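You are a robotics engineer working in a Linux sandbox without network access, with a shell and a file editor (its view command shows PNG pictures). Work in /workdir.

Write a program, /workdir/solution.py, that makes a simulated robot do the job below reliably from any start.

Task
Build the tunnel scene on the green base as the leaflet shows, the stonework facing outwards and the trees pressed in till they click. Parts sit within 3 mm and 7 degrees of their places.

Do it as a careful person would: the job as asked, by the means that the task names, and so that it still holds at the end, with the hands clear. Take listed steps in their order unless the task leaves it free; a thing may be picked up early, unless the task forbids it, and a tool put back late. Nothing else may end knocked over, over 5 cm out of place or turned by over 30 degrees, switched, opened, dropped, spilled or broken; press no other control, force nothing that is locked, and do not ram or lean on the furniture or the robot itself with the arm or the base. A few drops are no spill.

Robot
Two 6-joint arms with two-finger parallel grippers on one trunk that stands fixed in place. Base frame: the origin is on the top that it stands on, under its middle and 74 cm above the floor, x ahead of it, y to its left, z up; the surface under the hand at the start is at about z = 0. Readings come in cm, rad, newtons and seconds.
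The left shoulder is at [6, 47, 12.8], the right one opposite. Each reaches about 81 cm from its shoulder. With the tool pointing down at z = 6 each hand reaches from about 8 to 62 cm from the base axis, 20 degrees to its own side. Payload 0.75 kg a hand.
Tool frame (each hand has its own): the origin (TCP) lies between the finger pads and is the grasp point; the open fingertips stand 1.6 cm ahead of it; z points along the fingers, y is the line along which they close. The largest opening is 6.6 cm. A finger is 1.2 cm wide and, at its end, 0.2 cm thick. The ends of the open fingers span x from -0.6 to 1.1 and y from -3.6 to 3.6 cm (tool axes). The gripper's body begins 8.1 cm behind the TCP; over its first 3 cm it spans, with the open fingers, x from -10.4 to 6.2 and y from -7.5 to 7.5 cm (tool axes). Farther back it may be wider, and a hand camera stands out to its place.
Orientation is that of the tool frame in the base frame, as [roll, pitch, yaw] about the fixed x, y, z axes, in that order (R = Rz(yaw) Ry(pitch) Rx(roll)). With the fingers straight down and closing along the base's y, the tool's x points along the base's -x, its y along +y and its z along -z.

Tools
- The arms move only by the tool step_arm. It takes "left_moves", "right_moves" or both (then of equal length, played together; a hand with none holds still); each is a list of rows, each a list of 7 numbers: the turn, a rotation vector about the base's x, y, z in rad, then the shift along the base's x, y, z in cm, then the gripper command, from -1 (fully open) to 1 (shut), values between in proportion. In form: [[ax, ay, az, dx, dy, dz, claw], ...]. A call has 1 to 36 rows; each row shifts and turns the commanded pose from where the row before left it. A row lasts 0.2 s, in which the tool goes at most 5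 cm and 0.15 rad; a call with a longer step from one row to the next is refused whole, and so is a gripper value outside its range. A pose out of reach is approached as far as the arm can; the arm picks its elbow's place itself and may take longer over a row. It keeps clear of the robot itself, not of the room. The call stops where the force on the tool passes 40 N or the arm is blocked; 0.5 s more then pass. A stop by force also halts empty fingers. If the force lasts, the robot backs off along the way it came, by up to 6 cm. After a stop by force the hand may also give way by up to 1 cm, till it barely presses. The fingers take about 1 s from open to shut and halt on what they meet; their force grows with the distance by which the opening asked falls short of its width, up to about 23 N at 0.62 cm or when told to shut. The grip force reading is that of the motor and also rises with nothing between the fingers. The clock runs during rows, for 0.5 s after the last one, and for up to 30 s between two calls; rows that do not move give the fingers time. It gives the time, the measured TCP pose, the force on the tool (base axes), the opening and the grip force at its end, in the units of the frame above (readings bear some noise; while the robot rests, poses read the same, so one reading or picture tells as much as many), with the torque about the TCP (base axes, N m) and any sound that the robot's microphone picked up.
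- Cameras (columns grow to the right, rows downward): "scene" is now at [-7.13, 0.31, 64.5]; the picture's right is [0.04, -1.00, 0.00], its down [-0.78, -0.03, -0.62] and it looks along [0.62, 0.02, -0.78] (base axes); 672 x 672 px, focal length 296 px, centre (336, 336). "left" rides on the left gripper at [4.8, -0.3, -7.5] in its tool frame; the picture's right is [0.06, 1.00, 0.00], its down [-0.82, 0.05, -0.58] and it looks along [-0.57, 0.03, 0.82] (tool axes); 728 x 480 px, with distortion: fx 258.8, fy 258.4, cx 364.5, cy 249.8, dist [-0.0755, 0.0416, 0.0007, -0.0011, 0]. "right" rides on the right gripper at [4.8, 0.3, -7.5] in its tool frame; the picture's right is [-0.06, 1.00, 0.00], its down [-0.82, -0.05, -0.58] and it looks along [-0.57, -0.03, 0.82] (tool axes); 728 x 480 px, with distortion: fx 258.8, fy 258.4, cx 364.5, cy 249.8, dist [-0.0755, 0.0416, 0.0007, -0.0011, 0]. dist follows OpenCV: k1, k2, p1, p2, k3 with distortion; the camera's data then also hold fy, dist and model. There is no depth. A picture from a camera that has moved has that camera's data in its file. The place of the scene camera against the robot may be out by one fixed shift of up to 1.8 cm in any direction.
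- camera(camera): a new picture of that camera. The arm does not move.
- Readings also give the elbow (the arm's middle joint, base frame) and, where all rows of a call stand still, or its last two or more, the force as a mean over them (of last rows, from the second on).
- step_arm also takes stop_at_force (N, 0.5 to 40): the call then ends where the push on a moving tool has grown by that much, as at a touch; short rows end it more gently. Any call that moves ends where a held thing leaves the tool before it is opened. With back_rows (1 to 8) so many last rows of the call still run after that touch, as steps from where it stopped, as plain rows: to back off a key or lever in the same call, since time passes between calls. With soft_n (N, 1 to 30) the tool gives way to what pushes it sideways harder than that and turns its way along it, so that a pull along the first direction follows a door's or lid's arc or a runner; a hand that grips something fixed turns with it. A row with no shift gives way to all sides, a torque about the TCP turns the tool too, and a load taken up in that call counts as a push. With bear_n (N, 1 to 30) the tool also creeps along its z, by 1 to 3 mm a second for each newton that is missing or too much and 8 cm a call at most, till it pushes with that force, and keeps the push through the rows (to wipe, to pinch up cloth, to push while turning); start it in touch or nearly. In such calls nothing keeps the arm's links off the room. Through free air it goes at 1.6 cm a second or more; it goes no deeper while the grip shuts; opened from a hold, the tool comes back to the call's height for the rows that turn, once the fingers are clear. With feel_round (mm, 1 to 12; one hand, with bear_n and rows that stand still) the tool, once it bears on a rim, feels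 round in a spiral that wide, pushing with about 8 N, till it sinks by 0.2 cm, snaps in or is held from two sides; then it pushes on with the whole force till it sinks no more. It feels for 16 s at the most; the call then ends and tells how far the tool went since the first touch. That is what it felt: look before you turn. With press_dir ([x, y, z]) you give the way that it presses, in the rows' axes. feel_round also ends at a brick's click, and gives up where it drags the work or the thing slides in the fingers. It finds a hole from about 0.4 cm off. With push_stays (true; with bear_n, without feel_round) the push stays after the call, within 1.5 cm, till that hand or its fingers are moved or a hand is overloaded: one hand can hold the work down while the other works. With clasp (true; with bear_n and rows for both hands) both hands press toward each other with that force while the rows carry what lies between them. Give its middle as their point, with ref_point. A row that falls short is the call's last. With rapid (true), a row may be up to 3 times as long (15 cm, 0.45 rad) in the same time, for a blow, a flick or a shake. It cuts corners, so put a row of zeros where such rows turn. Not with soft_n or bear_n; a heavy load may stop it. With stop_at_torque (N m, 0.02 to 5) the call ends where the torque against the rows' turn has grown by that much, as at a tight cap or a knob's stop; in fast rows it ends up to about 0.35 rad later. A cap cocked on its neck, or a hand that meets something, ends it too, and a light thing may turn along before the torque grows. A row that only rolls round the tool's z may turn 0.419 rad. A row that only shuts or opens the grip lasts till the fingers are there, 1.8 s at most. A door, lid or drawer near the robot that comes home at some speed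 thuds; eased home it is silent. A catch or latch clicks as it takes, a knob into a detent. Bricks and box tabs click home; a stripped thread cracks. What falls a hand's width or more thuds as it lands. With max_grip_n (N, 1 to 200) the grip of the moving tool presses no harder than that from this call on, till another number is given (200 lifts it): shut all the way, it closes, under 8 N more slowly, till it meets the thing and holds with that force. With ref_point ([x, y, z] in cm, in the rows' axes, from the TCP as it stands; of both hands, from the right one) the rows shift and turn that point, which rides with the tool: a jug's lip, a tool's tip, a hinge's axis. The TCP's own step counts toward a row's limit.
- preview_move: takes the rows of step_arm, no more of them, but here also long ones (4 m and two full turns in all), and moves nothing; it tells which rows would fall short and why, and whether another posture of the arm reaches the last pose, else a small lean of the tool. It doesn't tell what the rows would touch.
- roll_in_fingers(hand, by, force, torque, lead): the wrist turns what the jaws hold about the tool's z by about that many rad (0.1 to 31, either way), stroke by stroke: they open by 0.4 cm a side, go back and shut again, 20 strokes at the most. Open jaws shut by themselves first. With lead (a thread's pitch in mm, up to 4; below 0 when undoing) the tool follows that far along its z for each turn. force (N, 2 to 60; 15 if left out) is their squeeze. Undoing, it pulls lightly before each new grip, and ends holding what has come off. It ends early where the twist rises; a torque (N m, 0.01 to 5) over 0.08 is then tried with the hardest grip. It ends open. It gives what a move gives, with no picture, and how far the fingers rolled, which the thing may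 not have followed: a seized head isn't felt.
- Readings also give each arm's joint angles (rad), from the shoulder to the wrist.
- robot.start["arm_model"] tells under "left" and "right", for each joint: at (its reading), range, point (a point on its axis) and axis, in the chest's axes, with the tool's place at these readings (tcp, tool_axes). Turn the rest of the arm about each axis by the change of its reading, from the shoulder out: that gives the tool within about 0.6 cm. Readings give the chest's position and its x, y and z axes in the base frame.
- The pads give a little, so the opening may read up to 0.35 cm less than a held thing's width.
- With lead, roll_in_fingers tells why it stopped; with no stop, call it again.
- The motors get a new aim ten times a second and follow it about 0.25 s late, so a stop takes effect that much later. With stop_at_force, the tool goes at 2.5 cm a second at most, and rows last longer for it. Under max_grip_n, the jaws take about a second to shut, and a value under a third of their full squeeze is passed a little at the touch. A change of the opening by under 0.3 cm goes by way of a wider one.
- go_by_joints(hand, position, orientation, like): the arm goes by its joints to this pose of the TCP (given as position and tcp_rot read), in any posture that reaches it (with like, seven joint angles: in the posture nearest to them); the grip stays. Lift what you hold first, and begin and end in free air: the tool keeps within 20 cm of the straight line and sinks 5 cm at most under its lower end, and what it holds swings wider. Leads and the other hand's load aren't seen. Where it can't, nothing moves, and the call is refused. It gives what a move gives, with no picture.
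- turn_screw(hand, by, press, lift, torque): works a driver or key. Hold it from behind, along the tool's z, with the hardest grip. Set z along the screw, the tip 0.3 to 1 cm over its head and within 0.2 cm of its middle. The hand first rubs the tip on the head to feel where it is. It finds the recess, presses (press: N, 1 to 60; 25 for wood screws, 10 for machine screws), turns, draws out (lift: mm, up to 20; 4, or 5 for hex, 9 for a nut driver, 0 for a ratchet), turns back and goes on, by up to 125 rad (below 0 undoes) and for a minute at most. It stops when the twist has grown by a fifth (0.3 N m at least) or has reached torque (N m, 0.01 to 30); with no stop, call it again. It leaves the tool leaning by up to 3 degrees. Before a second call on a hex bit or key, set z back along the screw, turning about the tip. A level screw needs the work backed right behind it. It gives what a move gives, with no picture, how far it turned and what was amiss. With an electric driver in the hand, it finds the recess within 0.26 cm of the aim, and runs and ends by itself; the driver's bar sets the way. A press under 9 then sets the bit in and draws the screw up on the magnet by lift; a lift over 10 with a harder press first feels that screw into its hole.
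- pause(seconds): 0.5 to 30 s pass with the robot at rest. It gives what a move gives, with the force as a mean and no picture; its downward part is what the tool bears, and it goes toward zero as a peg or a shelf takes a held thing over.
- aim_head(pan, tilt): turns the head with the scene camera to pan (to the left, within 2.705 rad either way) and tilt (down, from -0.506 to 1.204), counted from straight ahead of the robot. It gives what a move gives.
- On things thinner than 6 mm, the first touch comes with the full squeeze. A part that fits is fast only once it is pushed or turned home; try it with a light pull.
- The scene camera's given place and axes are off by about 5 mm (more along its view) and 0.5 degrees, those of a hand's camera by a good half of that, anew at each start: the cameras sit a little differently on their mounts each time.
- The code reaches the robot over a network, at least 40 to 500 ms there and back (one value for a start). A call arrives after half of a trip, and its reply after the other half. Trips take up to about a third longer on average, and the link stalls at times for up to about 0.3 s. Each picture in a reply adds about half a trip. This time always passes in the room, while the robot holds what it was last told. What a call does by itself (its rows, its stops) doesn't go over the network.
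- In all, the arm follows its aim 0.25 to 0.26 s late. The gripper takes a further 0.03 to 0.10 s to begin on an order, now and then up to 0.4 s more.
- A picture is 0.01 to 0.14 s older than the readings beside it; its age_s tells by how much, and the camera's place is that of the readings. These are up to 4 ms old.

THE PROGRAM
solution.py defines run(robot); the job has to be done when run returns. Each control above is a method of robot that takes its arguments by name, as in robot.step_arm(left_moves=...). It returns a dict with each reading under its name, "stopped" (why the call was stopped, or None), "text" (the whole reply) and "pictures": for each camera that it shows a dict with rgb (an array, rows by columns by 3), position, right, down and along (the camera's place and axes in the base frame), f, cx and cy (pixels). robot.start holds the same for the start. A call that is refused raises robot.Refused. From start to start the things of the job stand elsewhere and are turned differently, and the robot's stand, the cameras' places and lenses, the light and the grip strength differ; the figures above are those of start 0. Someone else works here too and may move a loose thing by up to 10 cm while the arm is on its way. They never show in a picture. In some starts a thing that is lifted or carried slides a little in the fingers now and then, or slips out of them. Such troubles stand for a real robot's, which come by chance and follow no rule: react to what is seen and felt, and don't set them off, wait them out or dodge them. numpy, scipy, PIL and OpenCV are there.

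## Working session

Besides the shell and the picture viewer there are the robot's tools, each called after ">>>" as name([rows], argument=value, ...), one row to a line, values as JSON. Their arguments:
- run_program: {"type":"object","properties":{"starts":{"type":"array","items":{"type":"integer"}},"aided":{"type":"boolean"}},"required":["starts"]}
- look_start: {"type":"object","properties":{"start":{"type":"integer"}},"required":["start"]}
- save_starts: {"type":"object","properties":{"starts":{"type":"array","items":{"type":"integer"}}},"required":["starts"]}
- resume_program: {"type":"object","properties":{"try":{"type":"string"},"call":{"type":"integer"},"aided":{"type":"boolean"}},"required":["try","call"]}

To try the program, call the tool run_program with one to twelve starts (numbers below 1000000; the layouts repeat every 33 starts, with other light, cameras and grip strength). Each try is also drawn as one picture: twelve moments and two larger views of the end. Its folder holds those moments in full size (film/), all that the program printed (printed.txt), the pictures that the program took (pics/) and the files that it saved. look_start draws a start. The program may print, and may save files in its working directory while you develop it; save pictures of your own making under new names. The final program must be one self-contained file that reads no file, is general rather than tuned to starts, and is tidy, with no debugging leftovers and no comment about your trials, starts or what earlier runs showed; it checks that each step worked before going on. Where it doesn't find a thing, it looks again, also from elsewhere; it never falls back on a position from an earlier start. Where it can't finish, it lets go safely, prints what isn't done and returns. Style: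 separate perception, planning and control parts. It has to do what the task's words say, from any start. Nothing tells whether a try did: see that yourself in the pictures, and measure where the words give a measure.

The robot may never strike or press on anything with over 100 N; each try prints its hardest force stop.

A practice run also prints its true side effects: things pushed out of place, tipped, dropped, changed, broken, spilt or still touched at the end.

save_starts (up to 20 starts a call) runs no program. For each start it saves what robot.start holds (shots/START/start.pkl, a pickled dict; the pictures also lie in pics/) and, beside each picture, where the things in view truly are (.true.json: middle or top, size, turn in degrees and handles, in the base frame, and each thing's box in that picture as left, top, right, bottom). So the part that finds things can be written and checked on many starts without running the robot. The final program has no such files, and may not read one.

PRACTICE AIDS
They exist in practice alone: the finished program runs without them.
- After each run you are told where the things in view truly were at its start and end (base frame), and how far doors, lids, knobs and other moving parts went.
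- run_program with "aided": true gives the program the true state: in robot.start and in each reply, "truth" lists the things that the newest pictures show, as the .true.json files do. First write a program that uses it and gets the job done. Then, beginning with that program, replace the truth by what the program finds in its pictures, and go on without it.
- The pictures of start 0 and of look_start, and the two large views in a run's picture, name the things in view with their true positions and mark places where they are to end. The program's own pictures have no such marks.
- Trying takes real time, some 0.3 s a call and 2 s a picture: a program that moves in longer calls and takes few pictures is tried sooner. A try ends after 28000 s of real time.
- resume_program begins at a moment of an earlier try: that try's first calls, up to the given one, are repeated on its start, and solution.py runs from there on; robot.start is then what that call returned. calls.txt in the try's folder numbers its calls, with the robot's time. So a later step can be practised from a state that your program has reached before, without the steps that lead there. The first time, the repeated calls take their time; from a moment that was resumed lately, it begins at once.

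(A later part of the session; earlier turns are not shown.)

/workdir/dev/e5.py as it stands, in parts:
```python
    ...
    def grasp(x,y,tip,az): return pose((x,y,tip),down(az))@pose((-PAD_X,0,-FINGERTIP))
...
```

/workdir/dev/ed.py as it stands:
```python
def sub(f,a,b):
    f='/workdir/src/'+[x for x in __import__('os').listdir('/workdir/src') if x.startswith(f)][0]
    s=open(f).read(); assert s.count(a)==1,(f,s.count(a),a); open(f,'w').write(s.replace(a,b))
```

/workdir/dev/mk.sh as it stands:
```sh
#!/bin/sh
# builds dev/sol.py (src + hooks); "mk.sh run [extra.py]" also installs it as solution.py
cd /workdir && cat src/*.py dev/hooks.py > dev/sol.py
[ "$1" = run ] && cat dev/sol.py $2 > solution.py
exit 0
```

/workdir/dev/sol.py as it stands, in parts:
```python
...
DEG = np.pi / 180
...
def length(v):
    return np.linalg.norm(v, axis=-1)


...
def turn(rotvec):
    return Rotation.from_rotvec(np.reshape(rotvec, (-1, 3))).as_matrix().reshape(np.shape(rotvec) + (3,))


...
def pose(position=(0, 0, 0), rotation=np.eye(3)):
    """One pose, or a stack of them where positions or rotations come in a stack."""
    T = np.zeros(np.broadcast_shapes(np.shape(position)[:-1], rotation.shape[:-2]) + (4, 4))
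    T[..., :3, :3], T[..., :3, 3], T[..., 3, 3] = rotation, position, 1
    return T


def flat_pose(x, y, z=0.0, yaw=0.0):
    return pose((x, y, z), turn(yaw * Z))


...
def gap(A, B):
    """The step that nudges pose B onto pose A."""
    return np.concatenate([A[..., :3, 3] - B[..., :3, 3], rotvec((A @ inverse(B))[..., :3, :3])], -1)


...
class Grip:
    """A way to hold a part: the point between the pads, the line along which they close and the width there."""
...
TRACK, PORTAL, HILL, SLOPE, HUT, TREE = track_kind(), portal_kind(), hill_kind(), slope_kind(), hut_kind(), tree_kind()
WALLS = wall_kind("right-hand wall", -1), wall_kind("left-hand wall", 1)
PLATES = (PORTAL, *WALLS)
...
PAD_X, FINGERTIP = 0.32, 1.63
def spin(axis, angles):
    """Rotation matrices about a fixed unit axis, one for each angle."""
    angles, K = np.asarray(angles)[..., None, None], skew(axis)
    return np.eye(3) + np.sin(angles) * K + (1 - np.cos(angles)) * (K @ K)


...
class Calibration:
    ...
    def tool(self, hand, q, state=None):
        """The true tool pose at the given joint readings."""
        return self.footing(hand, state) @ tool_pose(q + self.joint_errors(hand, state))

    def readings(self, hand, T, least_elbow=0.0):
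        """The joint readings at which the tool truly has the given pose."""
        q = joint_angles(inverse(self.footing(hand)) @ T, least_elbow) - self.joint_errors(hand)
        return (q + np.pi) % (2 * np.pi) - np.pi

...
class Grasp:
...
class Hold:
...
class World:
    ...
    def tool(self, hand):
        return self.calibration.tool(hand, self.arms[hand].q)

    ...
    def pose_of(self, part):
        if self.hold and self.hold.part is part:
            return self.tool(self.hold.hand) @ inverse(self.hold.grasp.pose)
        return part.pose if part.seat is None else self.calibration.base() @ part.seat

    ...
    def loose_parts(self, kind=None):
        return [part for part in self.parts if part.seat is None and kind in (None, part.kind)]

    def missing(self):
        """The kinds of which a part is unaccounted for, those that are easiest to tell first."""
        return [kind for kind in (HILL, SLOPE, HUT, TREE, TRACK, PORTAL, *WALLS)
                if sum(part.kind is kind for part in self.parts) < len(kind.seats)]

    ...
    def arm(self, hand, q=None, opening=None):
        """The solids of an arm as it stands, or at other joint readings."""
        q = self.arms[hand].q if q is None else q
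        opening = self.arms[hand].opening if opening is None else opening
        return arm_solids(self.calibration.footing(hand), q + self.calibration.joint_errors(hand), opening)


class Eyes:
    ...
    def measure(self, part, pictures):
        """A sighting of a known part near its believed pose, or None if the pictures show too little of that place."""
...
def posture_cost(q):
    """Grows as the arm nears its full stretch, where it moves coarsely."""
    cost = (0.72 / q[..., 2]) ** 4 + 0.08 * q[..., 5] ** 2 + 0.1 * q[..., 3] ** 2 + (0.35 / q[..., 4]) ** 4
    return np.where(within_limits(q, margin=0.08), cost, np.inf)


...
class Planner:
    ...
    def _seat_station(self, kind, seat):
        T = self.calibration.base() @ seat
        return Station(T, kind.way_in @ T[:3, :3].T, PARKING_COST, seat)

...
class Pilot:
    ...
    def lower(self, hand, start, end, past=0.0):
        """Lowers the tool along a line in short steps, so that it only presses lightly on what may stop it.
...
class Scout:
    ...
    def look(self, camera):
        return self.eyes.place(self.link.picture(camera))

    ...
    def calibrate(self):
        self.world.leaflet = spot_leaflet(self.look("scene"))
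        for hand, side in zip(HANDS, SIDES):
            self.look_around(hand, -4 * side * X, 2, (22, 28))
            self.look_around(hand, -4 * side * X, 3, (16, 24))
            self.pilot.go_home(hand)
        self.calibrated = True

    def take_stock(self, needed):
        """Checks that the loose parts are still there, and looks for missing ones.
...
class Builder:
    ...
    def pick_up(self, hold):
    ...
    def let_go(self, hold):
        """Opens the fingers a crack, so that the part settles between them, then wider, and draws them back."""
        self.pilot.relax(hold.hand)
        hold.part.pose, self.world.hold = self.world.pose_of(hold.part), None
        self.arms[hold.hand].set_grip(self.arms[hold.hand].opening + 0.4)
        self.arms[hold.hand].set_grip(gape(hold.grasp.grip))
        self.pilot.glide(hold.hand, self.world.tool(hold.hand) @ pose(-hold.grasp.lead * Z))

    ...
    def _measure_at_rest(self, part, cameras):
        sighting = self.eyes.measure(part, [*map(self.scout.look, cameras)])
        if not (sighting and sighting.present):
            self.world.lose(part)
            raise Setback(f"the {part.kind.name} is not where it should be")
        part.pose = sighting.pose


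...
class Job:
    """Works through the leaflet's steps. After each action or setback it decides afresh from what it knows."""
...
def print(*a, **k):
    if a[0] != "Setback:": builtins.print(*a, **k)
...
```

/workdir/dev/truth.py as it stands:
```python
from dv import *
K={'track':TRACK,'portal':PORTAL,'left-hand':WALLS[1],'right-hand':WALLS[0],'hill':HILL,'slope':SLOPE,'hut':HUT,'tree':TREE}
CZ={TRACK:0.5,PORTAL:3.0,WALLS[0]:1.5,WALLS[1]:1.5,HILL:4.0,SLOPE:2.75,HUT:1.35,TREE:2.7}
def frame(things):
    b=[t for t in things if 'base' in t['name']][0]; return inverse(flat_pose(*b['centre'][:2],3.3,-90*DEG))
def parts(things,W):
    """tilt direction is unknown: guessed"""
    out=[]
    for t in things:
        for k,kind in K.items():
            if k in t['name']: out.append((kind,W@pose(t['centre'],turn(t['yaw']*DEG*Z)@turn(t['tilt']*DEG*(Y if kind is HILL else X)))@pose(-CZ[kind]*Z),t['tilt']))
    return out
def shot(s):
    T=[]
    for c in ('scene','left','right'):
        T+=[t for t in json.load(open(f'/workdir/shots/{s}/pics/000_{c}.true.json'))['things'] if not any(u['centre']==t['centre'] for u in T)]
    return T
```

```bash
cd /workdir/dev && cat > /tmp/e.py <<'E'
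from ed import sub
sub('f','''        stations += [self._seat_station(kind, seat) for seat in kind.seats if kind in PLATES]
''','''        slots = [seat for plate in PLATES for seat in plate.seats if plate is kind or {plate, kind} == set(WALLS)]
        stations += [self._seat_station(kind, slot @ flat_pose(0, 0, 0, yaw)) for slot in slots for yaw in (0, np.pi)]
''')
E
PYTHONPATH=. python /tmp/e.py
cat > x_rock.py <<'E'
def _r(self):
    w,pilot,b,link=self.world,self.pilot,self.builder,self.builder.link
    self.scout.calibrate(); self.scout.take_stock(None); print([k.name for k in w.missing()])
    part=max(w.loose_parts(SLOPE),key=lambda p:min(length(p.pose[:3,3]-o.pose[:3,3]) for o in w.parts if o.kind is HILL)-20*(p.pose[2,2]<.997)); h='right'; arm=w.arms[h]
    for yaw,z in [(0,3.6),(0,4.3),(0,4.9),(22,4.3),(45,4.3),(67,4.3),(90,4.3),(90,4.9),(135,4.6),(0,5.4)]:
        g=Grip((0,-.2,z+.7),turn(yaw*DEG*Z)@X,2.3,0,.7,False); L=np.column_stack([np.cross(g.axis,-Z),g.axis,-Z])
        G=min([pose(g.point,L@spin(Z,a))@pose((-PAD_X,0,.7-FINGERTIP)) for a in (0,np.pi)],key=lambda G:posture_cost(w.calibration.readings(h,part.pose@G)))
        hold=Hold(h,part,Grasp(g,G,3.5))
        try:
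            b.pick_up(hold); o=arm.opening; T=part.pose; a=w.pose_of(part); s=b.eyes.measure(part,[self.scout.look(h)])
            print(yaw,z,o,gap(s.pose,a)*np.repeat([1,57.3],3))
            pilot.lower(h,w.tool(h),T@hold.grasp.pose); b.let_go(hold); b._measure_at_rest(part,[h])
        except Setback as x: print(yaw,z,x)
Job.run=_r
def fits(g,o): return o>.3
E
./mk.sh run dev/x_rock.py; python t27.py "[0,25]" | cut -c1-200; python - <<'E'
from truth import *
for s in (1,25,20,33+0,33+6):
    T=shot(s); print(s,[(t['centre'],t['yaw'],t['tilt']) for t in T if 'tree' in t['name'] or 'base' in t['name']])
E
```

```text
0 [39. -0.] 15 7s right0 l0(0,0|1.24)+r3(14,14|0.94) NOROUTE2; slope0  NONE
25 [34. -0.] 15 12s tree0 l0(0,0|1.40)+r0(37,52|1.68) ; tree2  NONE
1 [([29.1, -0.5, 2.2], -90.0, 0), ([44.2, 28.8, 3.5], -103.0, 0), ([1.3, 32.9, 1.3], 150.0, 90), ([7.2, 5.6, 3.5], -106.0, 0)]
25 [([34.1, -0.5, 2.2], -90.0, 0), ([13.9, 36.6, 1.3], -88.0, 90), ([14.4, 17.7, 1.7], -137.0, 106), ([24.0, 51.8, 1.3], 151.0, 90)]
20 [([39.5, 9.5, 2.2], -91.0, 0), ([14.2, 36.3, 3.5], 77.0, 0), ([41.5, 43.9, 3.5], 84.0, 0), ([22.8, 22.7, 2.4], 137.0, 90)]
33 [([39.1, -0.5, 2.2], -90.0, 0), ([17.4, 34.6, 3.5], -137.0, 0), ([16.8, -8.2, 3.5], -97.0, 0), ([17.6, 17.2, 3.5], -16.0, 0)]
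39 [([34.1, 4.5, 2.2], -90.0, 0), ([12.4, 8.4, 3.5], 86.0, 0), ([14.2, 19.5, 1.5], 41.0, 96), ([9.1, 20.7, 3.5], -46.0, 0)]
```

>>> run_program(starts=[1,25], aided=true)

```text
start 1: the program ran to its end; ended at 170 s after 74 calls; force stops 0; side effects: none; picture: runs/014_start1/film.png
truly, at the start (base frame, cm): scenic base middle [29.1, -0.5, 2.2], turned -90.0 degrees; double track middle [13.2, -0.5, 2.3], turned -90.0 degrees; painted portal middle [38.0, 24.0, 5.3], turned -90.0 degrees; painted left-hand wall middle [28.0, 28.0, 3.8], turned -90.0 degrees; painted right-hand wall middle [28.0, 20.0, 3.8], turned -90.0 degrees; grassy slope middle [16.3, -37.2, 3.5], turned -5.0 degrees; double track middle [13.2, -24.5, 2.3], turned -90.0 degrees; painted portal middle [33.0, 24.0, 5.3], turned -90.0 degrees; painted left-hand wall middle [23.0, 28.0, 3.8], turned -90.0 degrees; painted right-hand wall middle [23.0, 20.0, 3.8], turned -90.0 degrees; grassy slope middle [21.5, -29.5, 4.6], turned -90.0 degrees; hollow hill middle [33.6, -27.1, 5.9], turned -168.0 degrees; lineside hut middle [32.1, -38.3, 1.4], turned -38.0 degrees; model tree middle [44.2, 28.8, 3.5], turned -103.0 degrees; model tree middle [1.3, 32.9, 1.3], turned 150.0 degrees; model tree middle [7.2, 5.6, 3.5], turned -106.0 degrees
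truly, at the end (base frame, cm): scenic base middle [29.1, -0.5, 2.2], turned -90.0 degrees; double track middle [13.2, -0.5, 2.3], turned -90.0 degrees; painted portal middle [38.0, 24.0, 5.3], turned -90.0 degrees; painted left-hand wall middle [28.0, 28.0, 3.8], turned -90.0 degrees; painted right-hand wall middle [28.0, 20.0, 3.8], turned -90.0 degrees; grassy slope middle [16.3, -37.2, 3.5], turned -5.0 degrees; double track middle [13.2, -24.5, 2.3], turned -90.0 degrees; painted portal middle [33.0, 24.0, 5.3], turned -90.0 degrees; painted left-hand wall middle [23.0, 28.0, 3.8], turned -90.0 degrees; painted right-hand wall middle [23.0, 20.0, 3.8], turned -90.0 degrees; grassy slope middle [21.5, -29.5, 4.6], turned -90.0 degrees; hollow hill middle [33.6, -27.1, 5.9], turned -168.0 degrees; lineside hut middle [32.1, -38.3, 1.4], turned -38.0 degrees; model tree middle [44.2, 28.8, 3.5], turned -103.0 degrees; model tree middle [1.3, 32.9, 1.3], turned 150.0 degrees; model tree middle [7.2, 5.6, 3.5], turned -106.0 degrees
[]
0 3.6 there is no free way for the right hand
0 4.3 there is no free way for the right hand
0 4.9 there is no free way for the right hand
22 4.3 there is no free way for the right hand
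45 4.3 there is no free way for the right hand
67 4.3 there is no free way for the right hand
90 4.3 there is no free way for the right hand
90 4.9 there is no free way for the right hand
135 4.6 there is no free way for the right hand
0 5.4 there is no free way for the right hand
VERDICT ['track 17.60 t0 y0', 'track 17.60 t0 y0', 'portal 28.19 t0 y89', 'portal 21.48 t0 y90', 'right-hand wall 25.45 t0 y89', 'left-hand wall 26.58 t0 y90', 'right-hand wall 17.19 t0 y90', 'left-hand wall 31.95 t0 y89', 'hill 27.01 t0 y78', 'slope 32.82 t0 y180', 'slope 29.04 t0 y0', 'hut 28.96 t0 y52', 'tree 34.87 t0 y0', 'tree 19.52 t0 y0', 'tree 15.74 t0 y0']
10 setbacks t 170 cpu 23 mem 152 pics 30

start 25: the program ran to its end; ended at 203 s after 86 calls; force stops 0; side effects: tunnel slope is still touched; picture: runs/014_start25/film.png
truly, at the start (base frame, cm): scenic base middle [34.1, -0.5, 2.2], turned -90.0 degrees; double track middle [18.2, -0.5, 2.3], turned -90.0 degrees; painted portal middle [43.0, 24.0, 5.3], turned -90.0 degrees; painted left-hand wall middle [33.0, 28.0, 3.8], turned -90.0 degrees; painted right-hand wall middle [33.0, 20.0, 3.8], turned -90.0 degrees; grassy slope middle [38.7, -27.8, 4.6], turned 12.0 degrees; double track middle [18.2, -24.5, 2.3], turned -90.0 degrees; painted portal middle [38.0, 24.0, 5.3], turned -90.0 degrees; painted left-hand wall middle [28.0, 28.0, 3.8], turned -90.0 degrees; painted right-hand wall middle [28.0, 20.0, 3.8], turned -90.0 degrees; grassy slope middle [24.0, -37.6, 3.5], turned -149.0 degrees; hollow hill middle [36.2, -38.9, 4.8], turned 104.0 degrees; lineside hut middle [25.5, -27.2, 2.5], turned 114.0 degrees; model tree middle [13.9, 36.6, 1.3], turned -88.0 degrees; model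 tree middle [14.4, 17.7, 1.7], turned -137.0 degrees; model tree middle [24.0, 51.8, 1.3], turned 151.0 degrees
truly, at the end (base frame, cm): scenic base middle [34.1, -0.5, 2.2], turned -90.0 degrees; double track middle [18.2, -0.5, 2.3], turned -90.0 degrees; painted portal middle [43.0, 24.0, 5.3], turned -90.0 degrees; painted left-hand wall middle [33.0, 28.0, 3.8], turned -90.0 degrees; painted right-hand wall middle [33.0, 20.0, 3.8], turned -90.0 degrees; grassy slope middle [38.7, -27.8, 4.6], turned 12.0 degrees; double track middle [18.2, -24.5, 2.3], turned -90.0 degrees; painted portal middle [38.0, 24.0, 5.3], turned -90.0 degrees; painted left-hand wall middle [28.0, 28.0, 3.8], turned -90.0 degrees; painted right-hand wall middle [28.0, 20.0, 3.8], turned -90.0 degrees; grassy slope middle [24.0, -37.6, 5.8], turned -149.0 degrees; hollow hill middle [36.2, -38.9, 4.8], turned 104.0 degrees; lineside hut middle [25.5, -27.2, 2.5], turned 114.0 degrees; model tree middle [13.9, 36.6, 1.3], turned -88.0 degrees; model tree middle [14.4, 17.7, 1.7], turned -137.0 degrees; model tree middle [24.0, 51.8, 1.3], turned 151.0 degrees
[]
           ~~~~~~~~^^
  File "solution.py", line 2281, in snapshot
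    hold=w.hold and (w.hold.hand, w.parts.index(w.hold.part), w.hold.part.kind.grips.index(w.hold.grasp.grip), w.hold.grasp.pose, w.hold.grasp.lead))
                                                              ~~~~~~~~~~~~~~~~~~~~~~~~~~~~^^^^^^^^^^^^^^^^^^^
ValueError: Grip(point=(0, -0.2, 4.3), axis=array([1., 0., 0.]), width=2.3, cost=0, beyond=0.7, flat=False) is not in list

0 setbacks t 203 cpu 29 mem 152 pics 37
```

```bash
cd /workdir; wc -l src/*.py dev/*.py; ls runs | tail -30
```

```text
   256 src/a_geometry.py
   188 src/b_kit.py
    94 src/c_body.py
   303 src/d_perception.py
   452 src/e_parts.py
   348 src/f_planning.py
   219 src/g_control.py
   395 src/h_job.py
    15 dev/an1.py
    38 dev/an_motor.py
    31 dev/an_motor2.py
    19 dev/dv.py
    18 dev/e1.py
    28 dev/e2.py
    34 dev/e3.py
    30 dev/e4.py
    91 dev/e5.py
    30 dev/e6.py
     3 dev/ed.py
    82 dev/exlib.py
    92 dev/hooks.py
    51 dev/kcal.py
    15 dev/kin.py
    13 dev/load.py
    30 dev/models0.py
    69 dev/models1.py
    17 dev/mont.py
   110 dev/off.py
   120 dev/old_control.py
    44 dev/rp.py
  2347 dev/sol.py
    18 dev/t1.py
    40 dev/t10.py
    18 dev/t11.py
    19 dev/t12.py
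    24 dev/t13.py
    20 dev/t14.py
    62 dev/t15.py
    30 dev/t16.py
    14 dev/t17.py
    27 dev/t18.py
    48 dev/t19.py
    21 dev/t2.py
    19 dev/t20.py
    14 dev/t21.py
    12 dev/t22.py
    12 dev/t23.py
    22 dev/t24.py
    12 dev/t25.py
    32 dev/t26.py
    33 dev/t27.py
    18 dev/t28.py
    20 dev/t29.py
    17 dev/t3.py
    23 dev/t30.py
    14 dev/t31.py
    13 dev/t32.py
    16 dev/t33.py
     9 dev/t34.py
     8 dev/t35.py
     5 dev/t36.py
    17 dev/t4.py
    16 dev/t5.py
    15 dev/t6.py
     6 dev/t7.py
    55 dev/t8.py
    29 dev/t9.py
    14 dev/tr.py
    17 dev/truth.py
     8 dev/v1.py
    44 dev/x_ins.py
    17 dev/x_prev.py
    15 dev/x_rock.py
     5 dev/x_stock.py
  6480 total
005_start7
005_start9
006_start1
006_start18
006_start21
006_start28
007_start13
007_start2
007_start22
008_start100
008_start101
009_start0
009_start1
010_start0
010_start10
010_start15
011_start10
011_start15
011_start2
012_start1
012_start2
012_start3
012_start4
012_start5
012_start6
012_start7
012_start8
013_start4
014_start1
014_start25
```

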